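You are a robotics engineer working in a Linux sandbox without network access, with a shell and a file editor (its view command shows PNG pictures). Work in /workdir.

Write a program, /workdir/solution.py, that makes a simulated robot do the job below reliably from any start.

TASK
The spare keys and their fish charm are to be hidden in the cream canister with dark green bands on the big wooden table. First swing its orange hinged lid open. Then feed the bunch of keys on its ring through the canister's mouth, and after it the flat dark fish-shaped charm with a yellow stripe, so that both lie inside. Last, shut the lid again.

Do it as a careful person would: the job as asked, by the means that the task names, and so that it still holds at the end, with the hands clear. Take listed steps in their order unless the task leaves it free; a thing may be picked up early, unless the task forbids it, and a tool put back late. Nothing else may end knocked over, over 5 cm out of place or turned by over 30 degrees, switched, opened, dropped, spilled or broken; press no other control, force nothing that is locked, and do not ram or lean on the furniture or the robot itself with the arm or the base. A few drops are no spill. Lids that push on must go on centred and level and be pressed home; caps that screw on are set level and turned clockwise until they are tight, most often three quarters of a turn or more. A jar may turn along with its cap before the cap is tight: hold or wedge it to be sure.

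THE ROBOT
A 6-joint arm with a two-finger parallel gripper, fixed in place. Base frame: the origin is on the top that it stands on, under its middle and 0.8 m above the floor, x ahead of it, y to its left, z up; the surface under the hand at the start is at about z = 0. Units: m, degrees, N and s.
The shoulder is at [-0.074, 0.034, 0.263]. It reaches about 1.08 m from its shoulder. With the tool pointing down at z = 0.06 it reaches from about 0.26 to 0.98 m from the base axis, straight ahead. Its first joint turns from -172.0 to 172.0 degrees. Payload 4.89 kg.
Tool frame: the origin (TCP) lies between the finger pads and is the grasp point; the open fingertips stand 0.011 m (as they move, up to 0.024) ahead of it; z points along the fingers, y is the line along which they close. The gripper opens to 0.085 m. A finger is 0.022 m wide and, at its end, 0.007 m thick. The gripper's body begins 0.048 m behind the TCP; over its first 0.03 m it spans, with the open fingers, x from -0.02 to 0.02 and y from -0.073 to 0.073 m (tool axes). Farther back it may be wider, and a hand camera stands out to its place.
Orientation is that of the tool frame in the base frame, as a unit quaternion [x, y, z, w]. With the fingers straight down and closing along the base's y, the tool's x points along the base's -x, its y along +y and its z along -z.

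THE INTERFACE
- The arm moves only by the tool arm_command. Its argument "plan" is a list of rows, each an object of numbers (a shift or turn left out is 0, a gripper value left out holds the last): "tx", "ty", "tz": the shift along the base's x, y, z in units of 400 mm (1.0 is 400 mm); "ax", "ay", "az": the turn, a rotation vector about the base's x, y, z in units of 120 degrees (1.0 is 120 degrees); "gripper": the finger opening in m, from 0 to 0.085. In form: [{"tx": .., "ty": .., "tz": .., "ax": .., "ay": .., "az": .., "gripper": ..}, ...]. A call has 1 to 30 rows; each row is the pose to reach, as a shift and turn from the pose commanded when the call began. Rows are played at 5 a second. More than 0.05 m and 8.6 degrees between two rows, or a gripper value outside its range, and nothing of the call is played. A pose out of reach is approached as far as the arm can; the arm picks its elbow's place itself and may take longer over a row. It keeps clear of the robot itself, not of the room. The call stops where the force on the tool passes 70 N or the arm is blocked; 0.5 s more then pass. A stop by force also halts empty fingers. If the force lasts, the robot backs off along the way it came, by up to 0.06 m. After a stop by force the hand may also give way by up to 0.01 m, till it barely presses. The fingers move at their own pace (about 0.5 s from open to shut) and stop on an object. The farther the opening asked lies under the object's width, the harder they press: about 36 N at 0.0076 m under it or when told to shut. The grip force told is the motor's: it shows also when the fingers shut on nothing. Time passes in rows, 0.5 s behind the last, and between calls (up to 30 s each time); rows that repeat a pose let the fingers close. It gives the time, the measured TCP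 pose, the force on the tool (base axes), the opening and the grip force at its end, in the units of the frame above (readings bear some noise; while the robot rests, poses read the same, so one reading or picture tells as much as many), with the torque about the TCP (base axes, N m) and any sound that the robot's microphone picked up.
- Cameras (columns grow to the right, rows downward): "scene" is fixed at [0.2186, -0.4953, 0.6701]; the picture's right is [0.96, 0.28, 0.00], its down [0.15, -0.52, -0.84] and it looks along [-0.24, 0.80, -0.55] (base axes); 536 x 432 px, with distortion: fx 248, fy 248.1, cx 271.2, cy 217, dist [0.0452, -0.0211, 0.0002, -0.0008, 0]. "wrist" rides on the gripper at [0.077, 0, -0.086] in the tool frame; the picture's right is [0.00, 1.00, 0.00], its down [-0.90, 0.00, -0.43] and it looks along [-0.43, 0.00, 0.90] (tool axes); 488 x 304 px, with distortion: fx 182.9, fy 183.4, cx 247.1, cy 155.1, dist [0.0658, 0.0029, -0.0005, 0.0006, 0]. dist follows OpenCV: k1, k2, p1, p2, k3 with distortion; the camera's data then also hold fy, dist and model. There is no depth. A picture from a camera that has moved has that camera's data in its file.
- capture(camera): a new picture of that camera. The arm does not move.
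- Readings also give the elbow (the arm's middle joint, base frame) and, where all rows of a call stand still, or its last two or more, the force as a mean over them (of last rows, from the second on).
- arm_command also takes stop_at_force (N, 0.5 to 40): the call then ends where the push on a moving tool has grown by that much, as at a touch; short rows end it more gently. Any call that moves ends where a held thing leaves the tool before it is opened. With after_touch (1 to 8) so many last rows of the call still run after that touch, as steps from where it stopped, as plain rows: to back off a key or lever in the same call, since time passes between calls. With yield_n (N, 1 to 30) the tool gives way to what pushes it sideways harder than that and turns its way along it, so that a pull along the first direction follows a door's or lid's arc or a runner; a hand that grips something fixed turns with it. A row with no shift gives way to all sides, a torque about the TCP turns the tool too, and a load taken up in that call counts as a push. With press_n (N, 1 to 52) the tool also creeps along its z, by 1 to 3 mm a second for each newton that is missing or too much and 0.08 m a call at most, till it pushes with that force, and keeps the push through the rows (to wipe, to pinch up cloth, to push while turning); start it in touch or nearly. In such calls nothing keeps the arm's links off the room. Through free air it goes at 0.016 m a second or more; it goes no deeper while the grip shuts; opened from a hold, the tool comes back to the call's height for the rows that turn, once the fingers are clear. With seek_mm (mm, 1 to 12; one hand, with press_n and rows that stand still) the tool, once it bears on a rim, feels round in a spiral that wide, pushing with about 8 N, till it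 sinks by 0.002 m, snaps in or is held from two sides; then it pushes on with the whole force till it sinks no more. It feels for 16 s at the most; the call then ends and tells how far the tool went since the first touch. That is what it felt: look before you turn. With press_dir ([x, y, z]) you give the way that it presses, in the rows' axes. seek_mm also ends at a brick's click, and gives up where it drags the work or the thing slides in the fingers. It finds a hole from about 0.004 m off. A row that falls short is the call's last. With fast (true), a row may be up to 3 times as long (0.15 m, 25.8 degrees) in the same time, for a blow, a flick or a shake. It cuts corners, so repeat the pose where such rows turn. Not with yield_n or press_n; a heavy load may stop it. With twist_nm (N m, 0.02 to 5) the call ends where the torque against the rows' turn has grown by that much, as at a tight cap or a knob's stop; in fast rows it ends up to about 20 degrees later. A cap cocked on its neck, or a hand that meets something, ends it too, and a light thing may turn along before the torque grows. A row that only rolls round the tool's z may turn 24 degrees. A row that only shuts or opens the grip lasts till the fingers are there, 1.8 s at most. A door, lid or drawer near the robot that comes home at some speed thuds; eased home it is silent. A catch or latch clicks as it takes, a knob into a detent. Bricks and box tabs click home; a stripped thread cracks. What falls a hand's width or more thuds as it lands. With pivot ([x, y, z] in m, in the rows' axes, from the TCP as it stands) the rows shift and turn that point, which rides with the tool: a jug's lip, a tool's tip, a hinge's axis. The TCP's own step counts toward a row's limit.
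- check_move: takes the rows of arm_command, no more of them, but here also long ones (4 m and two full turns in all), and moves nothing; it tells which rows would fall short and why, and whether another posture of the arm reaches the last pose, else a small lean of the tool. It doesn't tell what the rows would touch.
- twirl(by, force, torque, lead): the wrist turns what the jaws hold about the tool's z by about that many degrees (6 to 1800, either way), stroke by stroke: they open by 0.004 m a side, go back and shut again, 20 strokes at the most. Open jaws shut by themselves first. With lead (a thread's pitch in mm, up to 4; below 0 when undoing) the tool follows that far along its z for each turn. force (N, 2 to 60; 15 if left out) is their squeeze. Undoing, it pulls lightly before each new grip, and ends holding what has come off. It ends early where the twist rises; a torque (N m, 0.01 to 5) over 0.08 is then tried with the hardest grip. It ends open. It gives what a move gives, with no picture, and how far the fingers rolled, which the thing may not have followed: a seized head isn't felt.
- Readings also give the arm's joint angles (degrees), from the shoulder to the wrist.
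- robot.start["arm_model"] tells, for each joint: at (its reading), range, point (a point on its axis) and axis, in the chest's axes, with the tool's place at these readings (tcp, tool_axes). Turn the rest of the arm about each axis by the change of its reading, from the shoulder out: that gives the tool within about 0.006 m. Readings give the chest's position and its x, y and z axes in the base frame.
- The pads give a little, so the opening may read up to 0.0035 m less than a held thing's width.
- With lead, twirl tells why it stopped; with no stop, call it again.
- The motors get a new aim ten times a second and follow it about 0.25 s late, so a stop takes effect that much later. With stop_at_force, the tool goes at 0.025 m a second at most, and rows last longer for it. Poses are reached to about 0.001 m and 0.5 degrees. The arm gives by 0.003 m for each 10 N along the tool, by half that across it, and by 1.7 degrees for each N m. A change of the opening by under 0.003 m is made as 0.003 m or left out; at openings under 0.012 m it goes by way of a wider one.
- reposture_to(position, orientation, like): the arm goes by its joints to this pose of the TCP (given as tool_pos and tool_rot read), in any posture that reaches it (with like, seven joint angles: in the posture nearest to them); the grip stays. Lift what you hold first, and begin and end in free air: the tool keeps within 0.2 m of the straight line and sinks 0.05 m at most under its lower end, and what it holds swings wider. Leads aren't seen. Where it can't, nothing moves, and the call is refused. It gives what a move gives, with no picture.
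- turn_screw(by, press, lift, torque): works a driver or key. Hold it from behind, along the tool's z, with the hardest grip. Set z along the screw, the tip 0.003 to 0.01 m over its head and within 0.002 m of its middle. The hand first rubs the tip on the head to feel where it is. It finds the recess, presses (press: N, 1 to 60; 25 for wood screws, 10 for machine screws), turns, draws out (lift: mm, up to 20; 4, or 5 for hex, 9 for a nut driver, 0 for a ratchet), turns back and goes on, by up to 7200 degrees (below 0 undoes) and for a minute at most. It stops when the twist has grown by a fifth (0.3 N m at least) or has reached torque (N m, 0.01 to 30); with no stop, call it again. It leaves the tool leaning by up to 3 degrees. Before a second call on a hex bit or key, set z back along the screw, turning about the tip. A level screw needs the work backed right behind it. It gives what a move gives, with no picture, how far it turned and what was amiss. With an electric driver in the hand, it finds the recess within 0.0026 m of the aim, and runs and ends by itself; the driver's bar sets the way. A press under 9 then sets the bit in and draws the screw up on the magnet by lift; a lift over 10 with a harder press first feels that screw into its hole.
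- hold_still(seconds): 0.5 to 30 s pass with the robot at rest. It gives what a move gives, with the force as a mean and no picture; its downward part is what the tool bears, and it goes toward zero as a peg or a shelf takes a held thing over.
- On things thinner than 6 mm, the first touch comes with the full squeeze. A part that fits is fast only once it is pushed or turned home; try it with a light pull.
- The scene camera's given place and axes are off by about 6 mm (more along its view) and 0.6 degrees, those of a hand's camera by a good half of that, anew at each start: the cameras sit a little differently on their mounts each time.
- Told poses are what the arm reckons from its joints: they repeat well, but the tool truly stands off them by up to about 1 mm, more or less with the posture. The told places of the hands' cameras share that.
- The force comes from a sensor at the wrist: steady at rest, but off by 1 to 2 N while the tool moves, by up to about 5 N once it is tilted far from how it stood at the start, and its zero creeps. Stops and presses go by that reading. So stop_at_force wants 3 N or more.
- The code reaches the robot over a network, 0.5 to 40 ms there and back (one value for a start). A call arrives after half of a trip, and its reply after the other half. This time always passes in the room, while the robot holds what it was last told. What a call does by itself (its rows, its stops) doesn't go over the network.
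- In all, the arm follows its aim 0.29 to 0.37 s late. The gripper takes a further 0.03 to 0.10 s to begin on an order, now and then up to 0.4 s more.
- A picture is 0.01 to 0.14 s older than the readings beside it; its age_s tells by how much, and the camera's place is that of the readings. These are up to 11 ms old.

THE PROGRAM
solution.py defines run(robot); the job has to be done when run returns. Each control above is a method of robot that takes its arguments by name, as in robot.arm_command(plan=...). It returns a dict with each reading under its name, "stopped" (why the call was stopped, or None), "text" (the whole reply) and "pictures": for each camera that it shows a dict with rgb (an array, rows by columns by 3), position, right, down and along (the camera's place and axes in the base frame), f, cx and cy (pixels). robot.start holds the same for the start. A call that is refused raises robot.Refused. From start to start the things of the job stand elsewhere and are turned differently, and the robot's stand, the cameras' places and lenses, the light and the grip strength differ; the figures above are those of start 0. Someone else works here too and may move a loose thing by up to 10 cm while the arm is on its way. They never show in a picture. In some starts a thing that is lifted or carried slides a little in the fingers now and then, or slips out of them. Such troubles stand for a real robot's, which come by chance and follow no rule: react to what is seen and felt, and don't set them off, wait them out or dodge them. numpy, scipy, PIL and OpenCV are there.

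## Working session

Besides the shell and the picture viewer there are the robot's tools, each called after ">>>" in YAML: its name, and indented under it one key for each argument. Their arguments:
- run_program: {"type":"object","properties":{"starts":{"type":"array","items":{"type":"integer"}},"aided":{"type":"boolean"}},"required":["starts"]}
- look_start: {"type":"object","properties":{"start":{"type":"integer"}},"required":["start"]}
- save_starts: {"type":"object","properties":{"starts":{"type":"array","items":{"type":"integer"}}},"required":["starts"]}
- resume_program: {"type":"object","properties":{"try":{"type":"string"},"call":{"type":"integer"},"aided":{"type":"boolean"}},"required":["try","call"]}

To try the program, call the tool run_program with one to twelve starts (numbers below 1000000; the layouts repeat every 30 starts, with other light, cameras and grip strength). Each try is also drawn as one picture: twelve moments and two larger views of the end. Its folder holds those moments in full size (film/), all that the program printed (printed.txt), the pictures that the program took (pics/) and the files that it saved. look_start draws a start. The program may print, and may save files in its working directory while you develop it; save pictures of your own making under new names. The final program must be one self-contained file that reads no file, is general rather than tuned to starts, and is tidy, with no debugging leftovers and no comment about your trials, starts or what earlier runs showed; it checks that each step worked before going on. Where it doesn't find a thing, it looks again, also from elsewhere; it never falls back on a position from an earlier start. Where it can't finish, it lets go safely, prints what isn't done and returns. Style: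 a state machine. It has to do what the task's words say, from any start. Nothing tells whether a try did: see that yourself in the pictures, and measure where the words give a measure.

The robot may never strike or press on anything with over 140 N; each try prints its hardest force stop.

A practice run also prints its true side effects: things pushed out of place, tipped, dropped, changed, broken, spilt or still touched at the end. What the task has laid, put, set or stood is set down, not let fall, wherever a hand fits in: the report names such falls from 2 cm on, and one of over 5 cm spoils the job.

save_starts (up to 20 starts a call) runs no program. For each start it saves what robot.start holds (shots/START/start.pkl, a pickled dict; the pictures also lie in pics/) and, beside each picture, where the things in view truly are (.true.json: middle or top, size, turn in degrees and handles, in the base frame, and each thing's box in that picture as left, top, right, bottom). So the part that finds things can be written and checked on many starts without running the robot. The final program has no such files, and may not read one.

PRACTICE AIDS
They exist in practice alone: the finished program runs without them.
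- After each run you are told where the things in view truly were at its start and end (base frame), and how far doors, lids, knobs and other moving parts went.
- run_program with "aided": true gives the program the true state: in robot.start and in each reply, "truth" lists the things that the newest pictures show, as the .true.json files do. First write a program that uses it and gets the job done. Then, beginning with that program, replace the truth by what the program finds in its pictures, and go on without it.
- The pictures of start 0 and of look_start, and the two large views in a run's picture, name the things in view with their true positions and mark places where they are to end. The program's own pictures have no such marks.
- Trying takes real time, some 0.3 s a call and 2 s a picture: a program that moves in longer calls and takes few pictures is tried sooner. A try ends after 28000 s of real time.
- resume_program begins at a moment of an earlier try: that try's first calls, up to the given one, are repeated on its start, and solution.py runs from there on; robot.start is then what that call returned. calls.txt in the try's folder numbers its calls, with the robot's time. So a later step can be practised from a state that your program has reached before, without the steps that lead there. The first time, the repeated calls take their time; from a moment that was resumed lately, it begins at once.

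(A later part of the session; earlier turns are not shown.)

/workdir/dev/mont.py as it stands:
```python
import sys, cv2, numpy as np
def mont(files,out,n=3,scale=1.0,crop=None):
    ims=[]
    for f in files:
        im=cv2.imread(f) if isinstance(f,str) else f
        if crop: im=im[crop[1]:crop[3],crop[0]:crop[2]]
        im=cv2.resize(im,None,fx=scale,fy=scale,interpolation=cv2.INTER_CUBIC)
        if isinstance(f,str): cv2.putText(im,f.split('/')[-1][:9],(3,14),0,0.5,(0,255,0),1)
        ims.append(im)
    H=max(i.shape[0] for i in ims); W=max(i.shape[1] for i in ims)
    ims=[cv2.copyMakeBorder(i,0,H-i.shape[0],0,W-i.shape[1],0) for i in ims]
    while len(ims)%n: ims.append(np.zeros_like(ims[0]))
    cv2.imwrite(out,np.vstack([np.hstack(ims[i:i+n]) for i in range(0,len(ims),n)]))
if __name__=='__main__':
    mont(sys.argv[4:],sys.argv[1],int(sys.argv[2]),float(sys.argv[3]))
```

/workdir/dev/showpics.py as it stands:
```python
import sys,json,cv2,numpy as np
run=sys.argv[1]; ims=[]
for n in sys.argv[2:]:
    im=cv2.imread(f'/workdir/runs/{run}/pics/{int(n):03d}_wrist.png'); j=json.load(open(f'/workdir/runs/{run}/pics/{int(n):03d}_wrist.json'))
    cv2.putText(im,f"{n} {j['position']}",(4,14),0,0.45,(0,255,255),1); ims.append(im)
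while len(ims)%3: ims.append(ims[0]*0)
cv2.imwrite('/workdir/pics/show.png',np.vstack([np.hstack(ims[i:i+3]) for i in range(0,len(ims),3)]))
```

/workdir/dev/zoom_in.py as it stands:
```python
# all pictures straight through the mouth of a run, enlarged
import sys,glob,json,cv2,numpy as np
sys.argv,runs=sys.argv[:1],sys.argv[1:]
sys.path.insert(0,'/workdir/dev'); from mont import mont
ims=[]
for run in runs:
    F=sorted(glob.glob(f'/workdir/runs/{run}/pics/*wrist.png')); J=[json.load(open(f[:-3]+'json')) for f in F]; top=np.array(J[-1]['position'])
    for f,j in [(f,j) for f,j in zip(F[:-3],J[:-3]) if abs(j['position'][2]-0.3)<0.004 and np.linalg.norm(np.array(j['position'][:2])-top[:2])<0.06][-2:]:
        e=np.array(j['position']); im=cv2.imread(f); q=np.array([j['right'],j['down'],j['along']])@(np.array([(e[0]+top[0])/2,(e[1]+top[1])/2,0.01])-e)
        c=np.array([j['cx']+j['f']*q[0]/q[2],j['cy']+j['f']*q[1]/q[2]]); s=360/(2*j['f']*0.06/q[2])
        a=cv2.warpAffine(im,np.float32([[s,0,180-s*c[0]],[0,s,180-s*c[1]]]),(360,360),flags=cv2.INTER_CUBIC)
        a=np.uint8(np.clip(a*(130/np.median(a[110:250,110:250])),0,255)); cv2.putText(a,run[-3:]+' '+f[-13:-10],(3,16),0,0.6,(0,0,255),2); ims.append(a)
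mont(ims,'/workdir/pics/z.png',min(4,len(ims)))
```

View /workdir/pics/z.png

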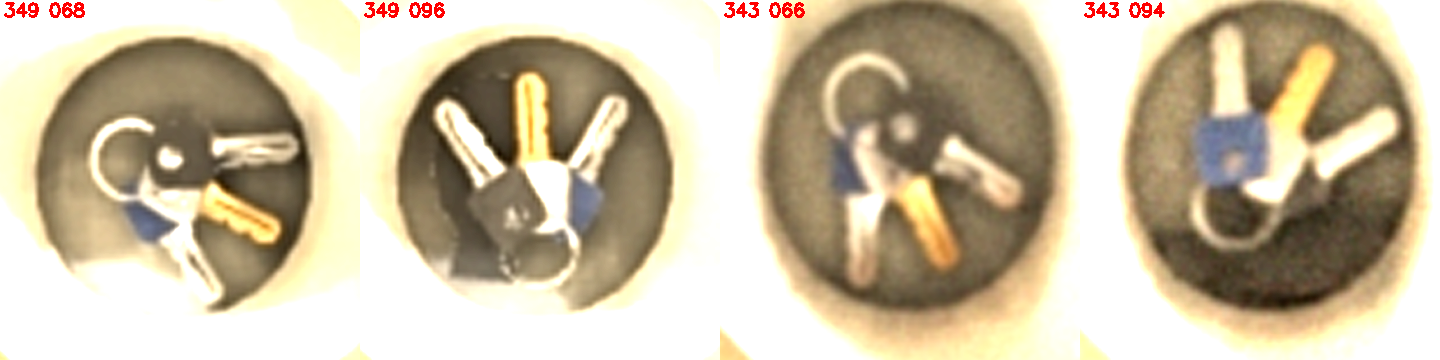

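>>> run_program:
  starts: [360,361,362,363,364,365,366,367,368,369,370,371]

```text
start 360: the program ran to its end; ended at 429 s after 162 calls; force stops 0; side effects: none; picture: runs/043_start360/film.png
truly, at the start (base frame, m): tea canister lid middle [0.426, 0.492, 0.134], turned to -0.0 degrees (shut 0.0, open 110.0); bunch of keys middle [0.409, 0.317, 0.003], turned 67.0 degrees; tea canister middle [0.426, 0.491, 0.065], turned 156.0 degrees; fish magnet middle [0.667, 0.596, 0.003], turned -135.0 degrees; cork middle [0.353, 0.396, 0.015], turned -135.0 degrees; walnut middle [0.282, 0.495, 0.016], turned -142.0 degrees; walnut middle [0.313, 0.526, 0.016], turned 168.0 degrees; walnut middle [0.251, 0.527, 0.015], turned 58.0 degrees; walnut middle [0.282, 0.558, 0.016], turned 35.0 degrees; pomegranate middle [0.142, 0.395, 0.034], turned -66.0 degrees; shelled walnut middle [0.396, 0.636, 0.006], turned -135.0 degrees
truly, at the end (base frame, m): tea canister lid middle [0.455, 0.425, 0.134], turned to -0.0 degrees (shut 0.0, open 110.0); tea canister middle [0.454, 0.424, 0.065], turned 152.0 degrees; cork middle [0.353, 0.396, 0.015], turned -135.0 degrees; walnut middle [0.282, 0.495, 0.016], turned -142.0 degrees; walnut middle [0.313, 0.526, 0.016], turned 168.0 degrees; walnut middle [0.251, 0.527, 0.015], turned 58.0 degrees; walnut middle [0.282, 0.558, 0.016], turned 35.0 degrees; shelled walnut middle [0.396, 0.636, 0.006], turned -135.0 degrees; pomegranate middle [0.142, 0.395, 0.034], turned -66.0 degrees; shelled walnut middle [0.421, 0.662, 0.006], turned -135.0 degrees; shelled walnut middle [0.37, 0.662, 0.006], turned -135.0 degrees; shelled walnut middle [0.396, 0.687, 0.006], turned -135.0 degrees; shelled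 walnut middle [0.345, 0.687, 0.006], turned -135.0 degrees; pomegranate middle [0.08, 0.334, 0.035], turned 5.0 degrees; shelled walnut middle [0.37, 0.713, 0.006], turned -135.0 degrees; pomegranate middle [0.079, 0.459, 0.034], turned 81.0 degrees
truly, parts that move: tea canister lid turns from 0 (shut) to 110 (open) degrees: -0 at the start, -0 to 105.4 on the way, -0 at the end
PUSH_LID_OPEN: the canister is not where it was
FEED: the bunch of keys does not fit through the mouth as it is held
FEED: the bunch of keys slipped out of the fingers
FEED: the bunch of keys slipped out of the fingers

start 361: the program ran to its end; ended at 231 s after 101 calls; force stops 0; side effects: none; picture: runs/043_start361/film.png
truly, at the start (base frame, m): tea canister lid middle [0.468, -0.526, 0.134], turned to -0.0 degrees (shut 0.0, open 110.0); bunch of keys middle [0.267, -0.448, 0.003], turned -4.0 degrees; tea canister middle [0.469, -0.525, 0.065], turned -57.0 degrees; fish magnet middle [0.596, -0.667, 0.003], turned 135.0 degrees
truly, at the end (base frame, m): tea canister lid middle [0.469, -0.526, 0.134], turned to -0.0 degrees (shut 0.0, open 110.0); tea canister middle [0.47, -0.525, 0.065], turned -57.0 degrees; cork middle [0.396, -0.354, 0.015], turned 135.0 degrees; shelled walnut middle [0.636, -0.396, 0.006], turned 135.0 degrees; walnut middle [0.525, -0.313, 0.016], turned 78.0 degrees; shelled walnut middle [0.662, -0.421, 0.006], turned 135.0 degrees; walnut middle [0.495, -0.282, 0.016], turned 128.0 degrees; walnut middle [0.557, -0.282, 0.016], turned -55.0 degrees; walnut middle [0.527, -0.251, 0.015], turned -32.0 degrees; brass pestle middle [0.739, -0.272, 0.075], turned 135.0 degrees; steel catch bowl middle [0.799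, -0.502, 0.023], turned 59.0 degrees; pomegranate middle [0.395, -0.142, 0.034], turned -156.0 degrees; ripe tomato middle [0.851, -0.639, 0.023], turned 119.0 degrees
truly, parts that move: tea canister lid turns from 0 (shut) to 110 (open) degrees: -0 at the start, -0 to 105.4 on the way, -0 at the end
PICK: the bunch of keys slipped out of the fingers

start 362: the program ran to its end; ended at 271 s after 113 calls; force stops 0; side effects: none; picture: runs/043_start362/film.png
truly, at the start (base frame, m): tea canister lid middle [0.589, 0.546, 0.134], turned to -0.0 degrees (shut 0.0, open 110.0); bunch of keys middle [0.46, 0.502, 0.003], turned 18.0 degrees; tea canister middle [0.589, 0.545, 0.065], turned -152.0 degrees; fish magnet middle [0.702, 0.632, 0.003], turned -135.0 degrees; pomegranate middle [0.115, 0.495, 0.034], turned 81.0 degrees; pomegranate middle [0.177, 0.43, 0.034], turned -66.0 degrees; pomegranate middle [0.053, 0.431, 0.034], turned 2.0 degrees; pomegranate middle [0.116, 0.369, 0.035], turned 5.0 degrees; pomegranate press lever middle [-0.324, 0.494, 0.403], turned to 98.0 degrees (shut 0.0, open 100.0)
truly, at the end (base frame, m): tea canister lid middle [0.589, 0.545, 0.134], turned to -0.0 degrees (shut 0.0, open 110.0); tea canister middle [0.59, 0.544, 0.065], turned -152.0 degrees; cork middle [0.389, 0.431, 0.015], turned -135.0 degrees; shelled walnut middle [0.431, 0.671, 0.006], turned -135.0 degrees; shelled walnut middle [0.457, 0.697, 0.006], turned -135.0 degrees; walnut middle [0.348, 0.561, 0.016], turned 168.0 degrees; walnut middle [0.318, 0.53, 0.016], turned -142.0 degrees; shelled walnut middle [0.406, 0.697, 0.006], turned -135.0 degrees; shelled walnut middle [0.431, 0.722, 0.006], turned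 -135.0 degrees; walnut middle [0.317, 0.593, 0.016], turned 35.0 degrees; walnut middle [0.287, 0.563, 0.015], turned 58.0 degrees; shelled walnut middle [0.38, 0.722, 0.006], turned -135.0 degrees; shelled walnut middle [0.406, 0.748, 0.006], turned -135.0 degrees; steel catch bowl middle [0.537, 0.834, 0.023], turned 149.0 degrees; brass pestle middle [0.308, 0.774, 0.075], turned -135.0 degrees
truly, parts that move: tea canister lid turns from 0 (shut) to 110 (open) degrees: -0 at the start, -0 to 106.3 on the way, -0 at the end; pomegranate press lever turns from 0 (shut) to 100 (open) degrees: 98 at the start, 98 to 98 on the way, 98 at the end

start 363: the program ran to its end; ended at 229 s after 90 calls; force stops 0; side effects: none; picture: runs/043_start363/film.png
truly, at the start (base frame, m): tea canister lid middle [0.579, 0.565, 0.134], turned to -0.0 degrees (shut 0.0, open 110.0); bunch of keys middle [0.262, 0.416, 0.003], turned 23.0 degrees; tea canister middle [0.579, 0.566, 0.065], turned -14.0 degrees; fish magnet middle [0.667, 0.667, 0.003], turned -135.0 degrees; pomegranate middle [0.142, 0.466, 0.034], turned -66.0 degrees; pomegranate middle [0.079, 0.53, 0.034], turned 81.0 degrees; walnut middle [0.251, 0.598, 0.015], turned 58.0 degrees; pomegranate middle [0.08, 0.405, 0.035], turned 5.0 degrees; walnut middle [0.282, 0.565, 0.016], turned -142.0 degrees; pomegranate middle [0.018, 0.467, 0.034], turned 2.0 degrees; walnut middle [0.282, 0.628, 0.016], turned 35.0 degrees; walnut middle [0.313, 0.596, 0.016], turned 168.0 degrees
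truly, at the end (base frame, m): tea canister lid middle [0.533, 0.619, 0.134], turned to -0.0 degrees (shut 0.0, open 110.0); tea canister middle [0.533, 0.62, 0.065], turned -9.0 degrees; shelled walnut middle [0.421, 0.732, 0.006], turned -135.0 degrees; shelled walnut middle [0.396, 0.707, 0.006], turned -135.0 degrees; shelled walnut middle [0.396, 0.758, 0.006], turned -135.0 degrees; shelled walnut middle [0.37, 0.732, 0.006], turned -135.0 degrees; steel catch bowl middle [0.502, 0.87, 0.023], turned 149.0 degrees; shelled walnut middle [0.37, 0.783, 0.006], turned -135.0 degrees; shelled walnut middle [0.345, 0.758, 0.006], turned -135.0 degrees; walnut middle [0.313, 0.596, 0.016], turned 168.0 degrees; walnut middle [0.282, 0.628, 0.016], turned 35.0 degrees; brass pestle middle [0.272, 0.81, 0.075], turned -135.0 degrees; walnut middle [0.282, 0.565, 0.016], turned -142.0 degrees; cork middle [0.354, 0.467, 0.015], turned -135.0 degrees; walnut middle [0.251, 0.598, 0.015], turned 58.0 degrees; brass mortar middle [0.156, 0.778, 0.031], turned -135.0 degrees
truly, parts that move: tea canister lid turns from 0 (shut) to 110 (open) degrees: -0 at the start, -0 to 107.7 on the way, -0 at the end
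PICK: the canister is not where it was
CHECK_CANISTER: the canister has to be looked at in its new place

start 364: the program ran to its end; ended at 282 s after 118 calls; force stops 0; side effects: none; picture: runs/043_start364/film.png
truly, at the start (base frame, m): tea canister lid middle [0.126, 0.771, 0.134], turned to -0.0 degrees (shut 0.0, open 110.0); bunch of keys middle [0.091, 0.565, 0.003], turned -34.0 degrees; tea canister middle [0.125, 0.772, 0.065], turned 56.0 degrees; fish magnet middle [0.05, 0.893, 0.003], turned -90.0 degrees
truly, at the end (base frame, m): tea canister lid middle [0.125, 0.771, 0.134], turned to -0.0 degrees (shut 0.0, open 110.0); tea canister middle [0.124, 0.772, 0.065], turned 55.0 degrees; shelled walnut middle [-0.17, 0.766, 0.006], turned -90.0 degrees; shelled walnut middle [-0.17, 0.73, 0.006], turned -90.0 degrees; cork middle [-0.03, 0.53, 0.015], turned -90.0 degrees; shelled walnut middle [-0.206, 0.73, 0.006], turned -90.0 degrees; walnut middle [-0.15, 0.593, 0.016], turned -147.0 degrees; steel catch bowl middle [-0.21, 0.92, 0.023], turned -166.0 degrees; walnut middle [-0.15, 0.55, 0.016], turned -97.0 degrees; ripe tomato middle [-0.15, 1.053, 0.023], turned -106.0 degrees; walnut middle [-0.195, 0.594, 0.016], turned 80.0 degrees; walnut middle [-0.195, 0.551, 0.015], turned 103.0 degrees; ripe tomato middle [-0.218, 1.053, 0.024], turned -131.0 degrees; ripe tomato middle [-0.15, 1.119, 0.024], turned -80.0 degrees
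truly, parts that move: tea canister lid turns from 0 (shut) to 110 (open) degrees: -0 at the start, -0 to 106.8 on the way, -0 at the end
FIND_CANISTER: there is no free way to the next place
PICK: the bunch of keys slipped out of the fingers

start 365: the program ran to its end; ended at 245 s after 100 calls; force stops 0; side effects: none; picture: runs/043_start365/film.png
truly, at the start (base frame, m): tea canister lid middle [0.025, 0.729, 0.134], turned to -0.0 degrees (shut 0.0, open 110.0); bunch of keys middle [0.087, 0.525, 0.003], turned 169.0 degrees; tea canister middle [0.025, 0.73, 0.065], turned -16.0 degrees; fish magnet middle [0.0, 0.943, 0.003], turned -90.0 degrees
truly, at the end (base frame, m): tea canister lid middle [0.025, 0.73, 0.134], turned to -0.0 degrees (shut 0.0, open 110.0); tea canister middle [0.025, 0.731, 0.065], turned -16.0 degrees; cork middle [-0.08, 0.58, 0.015], turned -90.0 degrees; shelled walnut middle [-0.22, 0.78, 0.006], turned -90.0 degrees; shelled walnut middle [-0.22, 0.816, 0.006], turned -90.0 degrees; walnut middle [-0.2, 0.643, 0.016], turned -147.0 degrees; walnut middle [-0.2, 0.6, 0.016], turned -97.0 degrees; shelled walnut middle [-0.256, 0.78, 0.006], turned -90.0 degrees; shelled walnut middle [-0.256, 0.816, 0.006], turned -90.0 degrees; walnut middle [-0.245, 0.644, 0.016], turned 80.0 degrees; shelled walnut middle [-0.292, 0.78, 0.006], turned -90.0 degrees; walnut middle [-0.245, 0.601, 0.015], turned 103.0 degrees; shelled walnut middle [-0.292, 0.816, 0.006], turned -90.0 degrees; steel catch bowl middle [-0.26, 0.97, 0.023], turned -166.0 degrees
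truly, parts that move: tea canister lid turns from 0 (shut) to 110 (open) degrees: -0 at the start, -0 to 105 on the way, -0 at the end

start 366: the program ran to its end; ended at 203 s after 86 calls; force stops 0; side effects: none; picture: runs/043_start366/film.png
truly, at the start (base frame, m): tea canister lid middle [0.448, 0.479, 0.134], turned to -0.0 degrees (shut 0.0, open 110.0); bunch of keys middle [0.599, 0.384, 0.003], turned -46.0 degrees; tea canister middle [0.447, 0.479, 0.065], turned 40.0 degrees; fish magnet middle [0.632, 0.561, 0.003], turned -135.0 degrees; brass pestle middle [0.237, 0.704, 0.075], turned -135.0 degrees; walnut middle [0.246, 0.522, 0.016], turned 35.0 degrees; walnut middle [0.216, 0.492, 0.015], turned 58.0 degrees; walnut middle [0.277, 0.49, 0.016], turned 168.0 degrees; walnut middle [0.247, 0.459, 0.016], turned -142.0 degrees; brass mortar middle [0.12, 0.672, 0.031], turned -135.0 degrees; pomegranate middle [0.044, 0.424, 0.034], turned 81.0 degrees; pomegranate middle [0.107, 0.36, 0.034], turned -66.0 degrees; shelled walnut middle [0.309, 0.652, 0.006], turned -135.0 degrees; shelled walnut middle [0.335, 0.626, 0.006], turned -135.0 degrees; shelled walnut middle [0.36, 0.601, 0.006], turned -135.0 degrees; cork middle [0.318, 0.361, 0.015], turned -135.0 degrees
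truly, at the end (base frame, m): tea canister lid middle [0.447, 0.478, 0.134], turned to -0.0 degrees (shut 0.0, open 110.0); tea canister middle [0.447, 0.478, 0.065], turned 39.0 degrees; shelled walnut middle [0.386, 0.626, 0.006], turned -135.0 degrees; walnut middle [0.277, 0.49, 0.016], turned 168.0 degrees; shelled walnut middle [0.36, 0.652, 0.006], turned -135.0 degrees; walnut middle [0.246, 0.522, 0.016], turned 35.0 degrees; walnut middle [0.247, 0.459, 0.016], turned -142.0 degrees; cork middle [0.318, 0.361, 0.015], turned -135.0 degrees; walnut middle [0.216, 0.492, 0.015], turned 58.0 degrees; brass pestle middle [0.237, 0.704, 0.075], turned -135.0 degrees; steel catch bowl middle [0.467, 0.764, 0.023], turned 149.0 degrees; brass mortar middle [0.12, 0.672, 0.031], turned -135.0 degrees; pomegranate middle [0.107, 0.36, 0.034], turned -66.0 degrees; ripe tomato middle [0.603, 0.816, 0.023], turned -151.0 degrees; pomegranate middle [0.044, 0.424, 0.034], turned 81.0 degrees; ripe tomato middle [0.555, 0.864, 0.024], turned -176.0 degrees
truly, parts that move: tea canister lid turns from 0 (shut) to 110 (open) degrees: -0 at the start, -0 to 107.3 on the way, -0 at the end

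start 367: the program ran to its end; ended at 214 s after 89 calls; force stops 0; side effects: none; picture: runs/043_start367/film.png
truly, at the start (base frame, m): tea canister lid middle [0.06, 0.549, 0.134], turned to -0.0 degrees (shut 0.0, open 110.0); bunch of keys middle [0.097, 0.754, 0.003], turned -107.0 degrees; tea canister middle [0.059, 0.549, 0.065], turned 80.0 degrees; fish magnet middle [0.0, 0.893, 0.003], turned -90.0 degrees
truly, at the end (base frame, m): tea canister lid middle [0.06, 0.549, 0.134], turned to -0.0 degrees (shut 0.0, open 110.0); tea canister middle [0.059, 0.549, 0.065], turned 79.0 degrees; walnut middle [-0.2, 0.55, 0.016], turned -97.0 degrees; walnut middle [-0.2, 0.593, 0.016], turned -147.0 degrees; walnut middle [-0.245, 0.551, 0.015], turned 103.0 degrees; walnut middle [-0.245, 0.594, 0.016], turned 80.0 degrees; shelled walnut middle [-0.22, 0.73, 0.006], turned -90.0 degrees; shelled walnut middle [-0.22, 0.766, 0.006], turned -90.0 degrees; shelled walnut middle [-0.256, 0.73, 0.006], turned -90.0 degrees; pomegranate middle [-0.229, 0.293, 0.035], turned 50.0 degrees; shelled walnut middle [-0.256, 0.766, 0.006], turned -90.0 degrees; pomegranate middle [-0.319, 0.381, 0.034], turned 126.0 degrees; shelled walnut middle [-0.292, 0.73, 0.006], turned -90.0 degrees; shelled walnut middle [-0.292, 0.766, 0.006], turned -90.0 degrees
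truly, parts that move: tea canister lid turns from 0 (shut) to 110 (open) degrees: -0 at the start, -0 to 106.6 on the way, -0 at the end
PICK: the bunch of keys did not stay in place

start 368: the program ran to its end; ended at 297 s after 130 calls; force stops 0; side effects: none; picture: runs/043_start368/film.png
truly, at the start (base frame, m): tea canister lid middle [0.513, 0.59, 0.134], turned to -0.0 degrees (shut 0.0, open 110.0); bunch of keys middle [0.356, 0.357, 0.003], turned -160.0 degrees; tea canister middle [0.513, 0.591, 0.065], turned -39.0 degrees; fish magnet middle [0.738, 0.667, 0.003], turned -135.0 degrees
truly, at the end (base frame, m): tea canister lid middle [0.513, 0.592, 0.134], turned to -0.0 degrees (shut 0.0, open 110.0); tea canister middle [0.514, 0.593, 0.065], turned -39.0 degrees; shelled walnut middle [0.466, 0.707, 0.006], turned -135.0 degrees; shelled walnut middle [0.492, 0.732, 0.006], turned -135.0 degrees; shelled walnut middle [0.441, 0.732, 0.006], turned -135.0 degrees; shelled walnut middle [0.466, 0.758, 0.006], turned -135.0 degrees; walnut middle [0.383, 0.596, 0.016], turned 168.0 degrees; shelled walnut middle [0.415, 0.758, 0.006], turned -135.0 degrees; walnut middle [0.352, 0.628, 0.016], turned 35.0 degrees; shelled walnut middle [0.441, 0.783, 0.006], turned -135.0 degrees; cork middle [0.424, 0.467, 0.015], turned -135.0 degrees; walnut middle [0.353, 0.565, 0.016], turned -142.0 degrees; walnut middle [0.322, 0.598, 0.015], turned 58.0 degrees; brass pestle middle [0.343, 0.81, 0.075], turned -135.0 degrees; steel catch bowl middle [0.573, 0.87, 0.023], turned 149.0 degrees; ripe tomato middle [0.709, 0.922, 0.023], turned -151.0 degrees
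truly, parts that move: tea canister lid turns from 0 (shut) to 110 (open) degrees: -0 at the start, -0 to 105.5 on the way, -0 at the end
PICK: the bunch of keys slipped out of the fingers
PICK: the bunch of keys slipped out of the fingers
PICK: the bunch of keys slipped out of the fingers

start 369: the program ran to its end; ended at 205 s after 86 calls; force stops 0; side effects: none; picture: runs/043_start369/film.png
truly, at the start (base frame, m): tea canister lid middle [0.512, -0.411, 0.134], turned to -0.0 degrees (shut 0.0, open 110.0); bunch of keys middle [0.316, -0.501, 0.003], turned -125.0 degrees; tea canister middle [0.513, -0.411, 0.065], turned -107.0 degrees; fish magnet middle [0.526, -0.596, 0.003], turned 135.0 degrees; walnut cracker lever middle [0.72, 0.196, 0.213], turned to 98.0 degrees (shut 0.0, open 100.0); brass mortar middle [0.636, -0.085, 0.031], turned 135.0 degrees; brass pestle middle [0.668, -0.202, 0.075], turned 135.0 degrees; pomegranate middle [0.389, -0.009, 0.034], turned -9.0 degrees; walnut middle [0.456, -0.181, 0.015], turned -32.0 degrees; walnut middle [0.487, -0.211, 0.016], turned -55.0 degrees; pomegranate middle [0.324, -0.071, 0.034], turned -156.0 degrees
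truly, at the end (base frame, m): tea canister lid middle [0.512, -0.41, 0.134], turned to -0.0 degrees (shut 0.0, open 110.0); tea canister middle [0.513, -0.411, 0.065], turned -105.0 degrees; shelled walnut middle [0.591, -0.35, 0.006], turned 135.0 degrees; shelled walnut middle [0.565, -0.325, 0.006], turned 135.0 degrees; shelled walnut middle [0.616, -0.325, 0.006], turned 135.0 degrees; shelled walnut middle [0.591, -0.3, 0.006], turned 135.0 degrees; shelled walnut middle [0.642, -0.3, 0.006], turned 135.0 degrees; steel catch bowl middle [0.728, -0.431, 0.023], turned 59.0 degrees; shelled walnut middle [0.616, -0.274, 0.006], turned 135.0 degrees; brass pestle middle [0.668, -0.202, 0.075], turned 135.0 degrees; walnut middle [0.455, -0.242, 0.016], turned 78.0 degrees; walnut middle [0.487, -0.211, 0.016], turned -55.0 degrees; walnut middle [0.424, -0.212, 0.016], turned 128.0 degrees; ripe tomato middle [0.78, -0.568, 0.023], turned 119.0 degrees; walnut middle [0.456, -0.181, 0.015], turned -32.0 degrees; ripe tomato middle [0.829, -0.52, 0.024], turned 94.0 degrees
truly, parts that move: tea canister lid turns from 0 (shut) to 110 (open) degrees: -0 at the start, -0 to 106.5 on the way, -0 at the end; walnut cracker lever turns from 0 (shut) to 100 (open) degrees: 98 at the start, 98 to 98 on the way, 98 at the end

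start 370: the program ran to its end; ended at 324 s after 128 calls; force stops 0; side effects: none; picture: runs/043_start370/film.png
truly, at the start (base frame, m): tea canister lid middle [0.547, 0.617, 0.134], turned to -0.0 degrees (shut 0.0, open 110.0); bunch of keys middle [0.515, 0.351, 0.003], turned -174.0 degrees; tea canister middle [0.548, 0.616, 0.065], turned -126.0 degrees; fish magnet middle [0.596, 0.526, 0.003], turned -135.0 degrees; brass pestle middle [0.202, 0.668, 0.075], turned -135.0 degrees; walnut middle [0.181, 0.456, 0.015], turned 58.0 degrees; walnut middle [0.211, 0.487, 0.016], turned 35.0 degrees; pomegranate middle [0.009, 0.389, 0.034], turned 81.0 degrees; walnut middle [0.212, 0.424, 0.016], turned -142.0 degrees; walnut middle [0.242, 0.455, 0.016], turned 168.0 degrees; pomegranate middle [0.071, 0.324, 0.034], turned -66.0 degrees; brass mortar middle [0.085, 0.636, 0.031], turned -135.0 degrees
truly, at the end (base frame, m): tea canister lid middle [0.547, 0.618, 0.134], turned to -0.0 degrees (shut 0.0, open 110.0); tea canister middle [0.548, 0.617, 0.065], turned -126.0 degrees; ripe tomato middle [0.568, 0.78, 0.023], turned -151.0 degrees; steel catch bowl middle [0.431, 0.728, 0.023], turned 149.0 degrees; ripe tomato middle [0.615, 0.827, 0.024], turned -125.0 degrees; shelled walnut middle [0.35, 0.591, 0.006], turned -135.0 degrees; ripe tomato middle [0.52, 0.829, 0.024], turned -176.0 degrees; shelled walnut middle [0.325, 0.565, 0.006], turned -135.0 degrees; shelled walnut middle [0.325, 0.616, 0.006], turned -135.0 degrees; ripe tomato middle [0.568, 0.875, 0.024], turned -51.0 degrees; shelled walnut middle [0.3, 0.591, 0.006], turned -135.0 degrees; plum middle [0.722, 0.906, 0.018], turned 56.0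 degrees; walnut middle [0.242, 0.455, 0.016], turned 168.0 degrees; brass pestle middle [0.202, 0.668, 0.075], turned -135.0 degrees; plum middle [0.687, 0.939, 0.018], turned -133.0 degrees; walnut middle [0.211, 0.487, 0.016], turned 35.0 degrees
truly, parts that move: tea canister lid turns from 0 (shut) to 110 (open) degrees: -0 at the start, -0 to 105.8 on the way, -0 at the end
FEED: the bunch of keys slipped out of the fingers
FEED: the bunch of keys slipped out of the fingers
PICK: the canister is not where it was

start 371: the program ran to its end; ended at 210 s after 94 calls; force stops 0; side effects: none; picture: runs/043_start371/film.png
truly, at the start (base frame, m): tea canister lid middle [0.423, 0.529, 0.134], turned to -0.0 degrees (shut 0.0, open 110.0); bunch of keys middle [0.568, 0.499, 0.003], turned -141.0 degrees; tea canister middle [0.423, 0.53, 0.065], turned 22.0 degrees; fish magnet middle [0.632, 0.561, 0.003], turned -135.0 degrees
truly, at the end (base frame, m): tea canister lid middle [0.391, 0.442, 0.134], turned to -0.0 degrees (shut 0.0, open 110.0); tea canister middle [0.39, 0.443, 0.065], turned 23.0 degrees; walnut middle [0.277, 0.49, 0.016], turned 168.0 degrees; walnut middle [0.247, 0.459, 0.016], turned -142.0 degrees; walnut middle [0.246, 0.522, 0.016], turned 35.0 degrees; shelled walnut middle [0.36, 0.601, 0.006], turned -135.0 degrees; cork middle [0.318, 0.361, 0.015], turned -135.0 degrees; walnut middle [0.216, 0.492, 0.015], turned 58.0 degrees; shelled walnut middle [0.386, 0.626, 0.006], turned -135.0 degrees; shelled walnut middle [0.335, 0.626, 0.006], turned -135.0 degrees; shelled walnut middle [0.36, 0.652, 0.006], turned -135.0 degrees; brass pestle middle [0.237, 0.704, 0.075], turned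 -135.0 degrees; pomegranate middle [0.107, 0.36, 0.034], turned -66.0 degrees; steel catch bowl middle [0.467, 0.764, 0.023], turned 149.0 degrees; brass mortar middle [0.12, 0.672, 0.031], turned -135.0 degrees; pomegranate middle [0.044, 0.424, 0.034], turned 81.0 degrees
truly, parts that move: tea canister lid turns from 0 (shut) to 110 (open) degrees: -0 at the start, -0 to 106.8 on the way, -0 at the end
LIFT_LID: a finger met the lid
CHECK_CANISTER: the canister has to be looked at in its new place
```

```bash
cd /workdir; python3 dev/inside.py 043; for n in runs/043_start364/pics/0{0,1,2,3}*json; do echo $(basename $n) $(cut -c1-45 $n); done 2>/dev/null | head -14
```

```text
000_scene.json {"position": [0.0531, 0.5009, 0.6683], "right
000_wrist.json {"position": [0.3178, 0.4771, 0.5028], "right
003_wrist.json {"position": [0.1873, 0.3521, 0.4423], "right
006_wrist.json {"position": [0.1226, 0.7188, 0.3173], "right
010_wrist.json {"position": [0.1225, 0.7187, 0.3174], "right
014_wrist.json {"position": [0.05, 0.895, 0.2231], "right":
019_wrist.json {"position": [0.0384, 0.8213, 0.1594], "right
02*json
039_wrist.json {"position": [0.1865, 0.7314, 0.2981], "right
```

View /workdir/pics/inside.png

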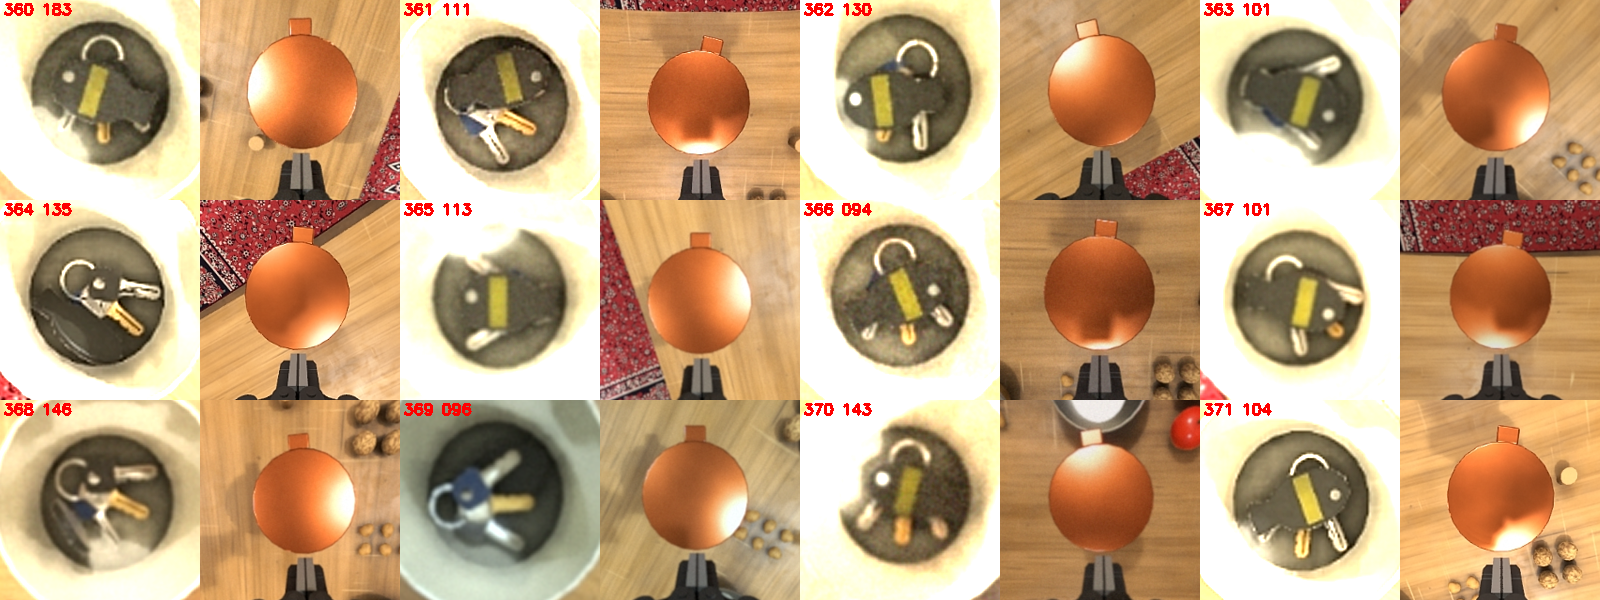

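```bash
cd /workdir; python3 dev/zoom_in.py 043_start364 043_start368 043_start369
```

```text
(no output)
```

View /workdir/pics/z.png

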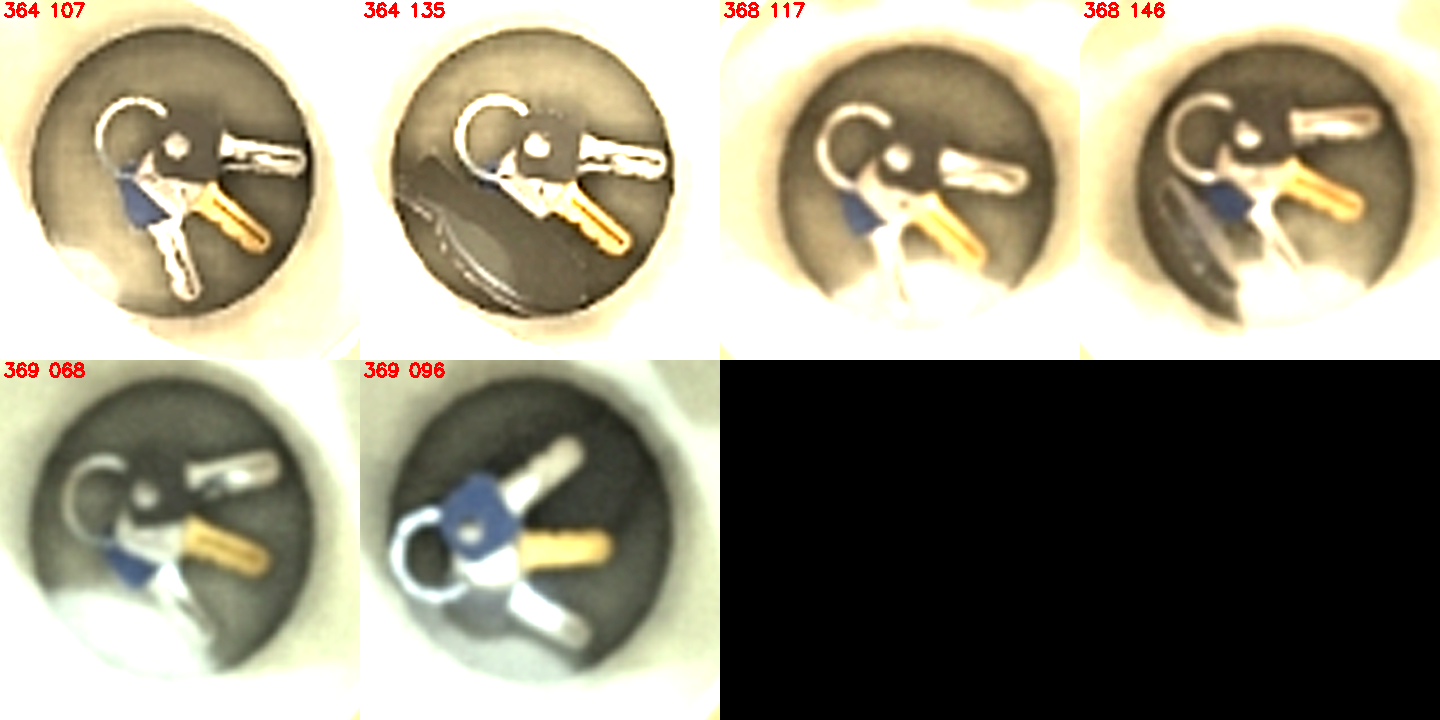

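View /workdir/runs/043_start369/film.png

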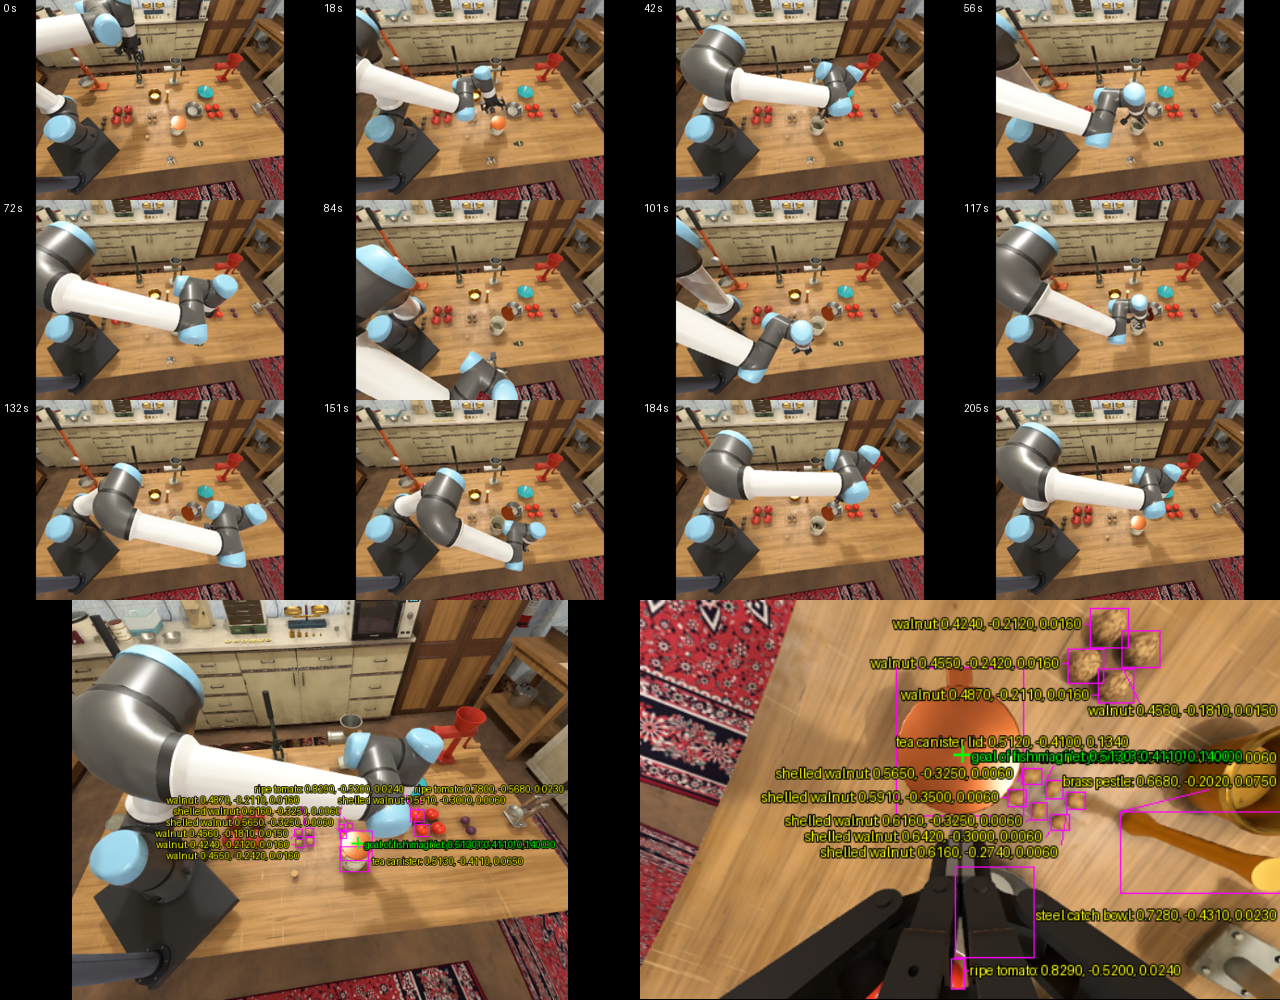

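```bash
cd /workdir; ls runs/043_start369/pics/*wrist.png | tail -8 | xargs -n1 basename | tr '\n' ' '; N=$(ls runs/043_start369/pics/*wrist.png | tail -6 | xargs -n1 basename | cut -c1-3); python3 dev/showpics.py 043_start369 $N
```

```text
072_wrist.png 076_wrist.png 087_wrist.png 090_wrist.png 096_wrist.png 100_wrist.png 102_wrist.png 109_wrist.png 
```

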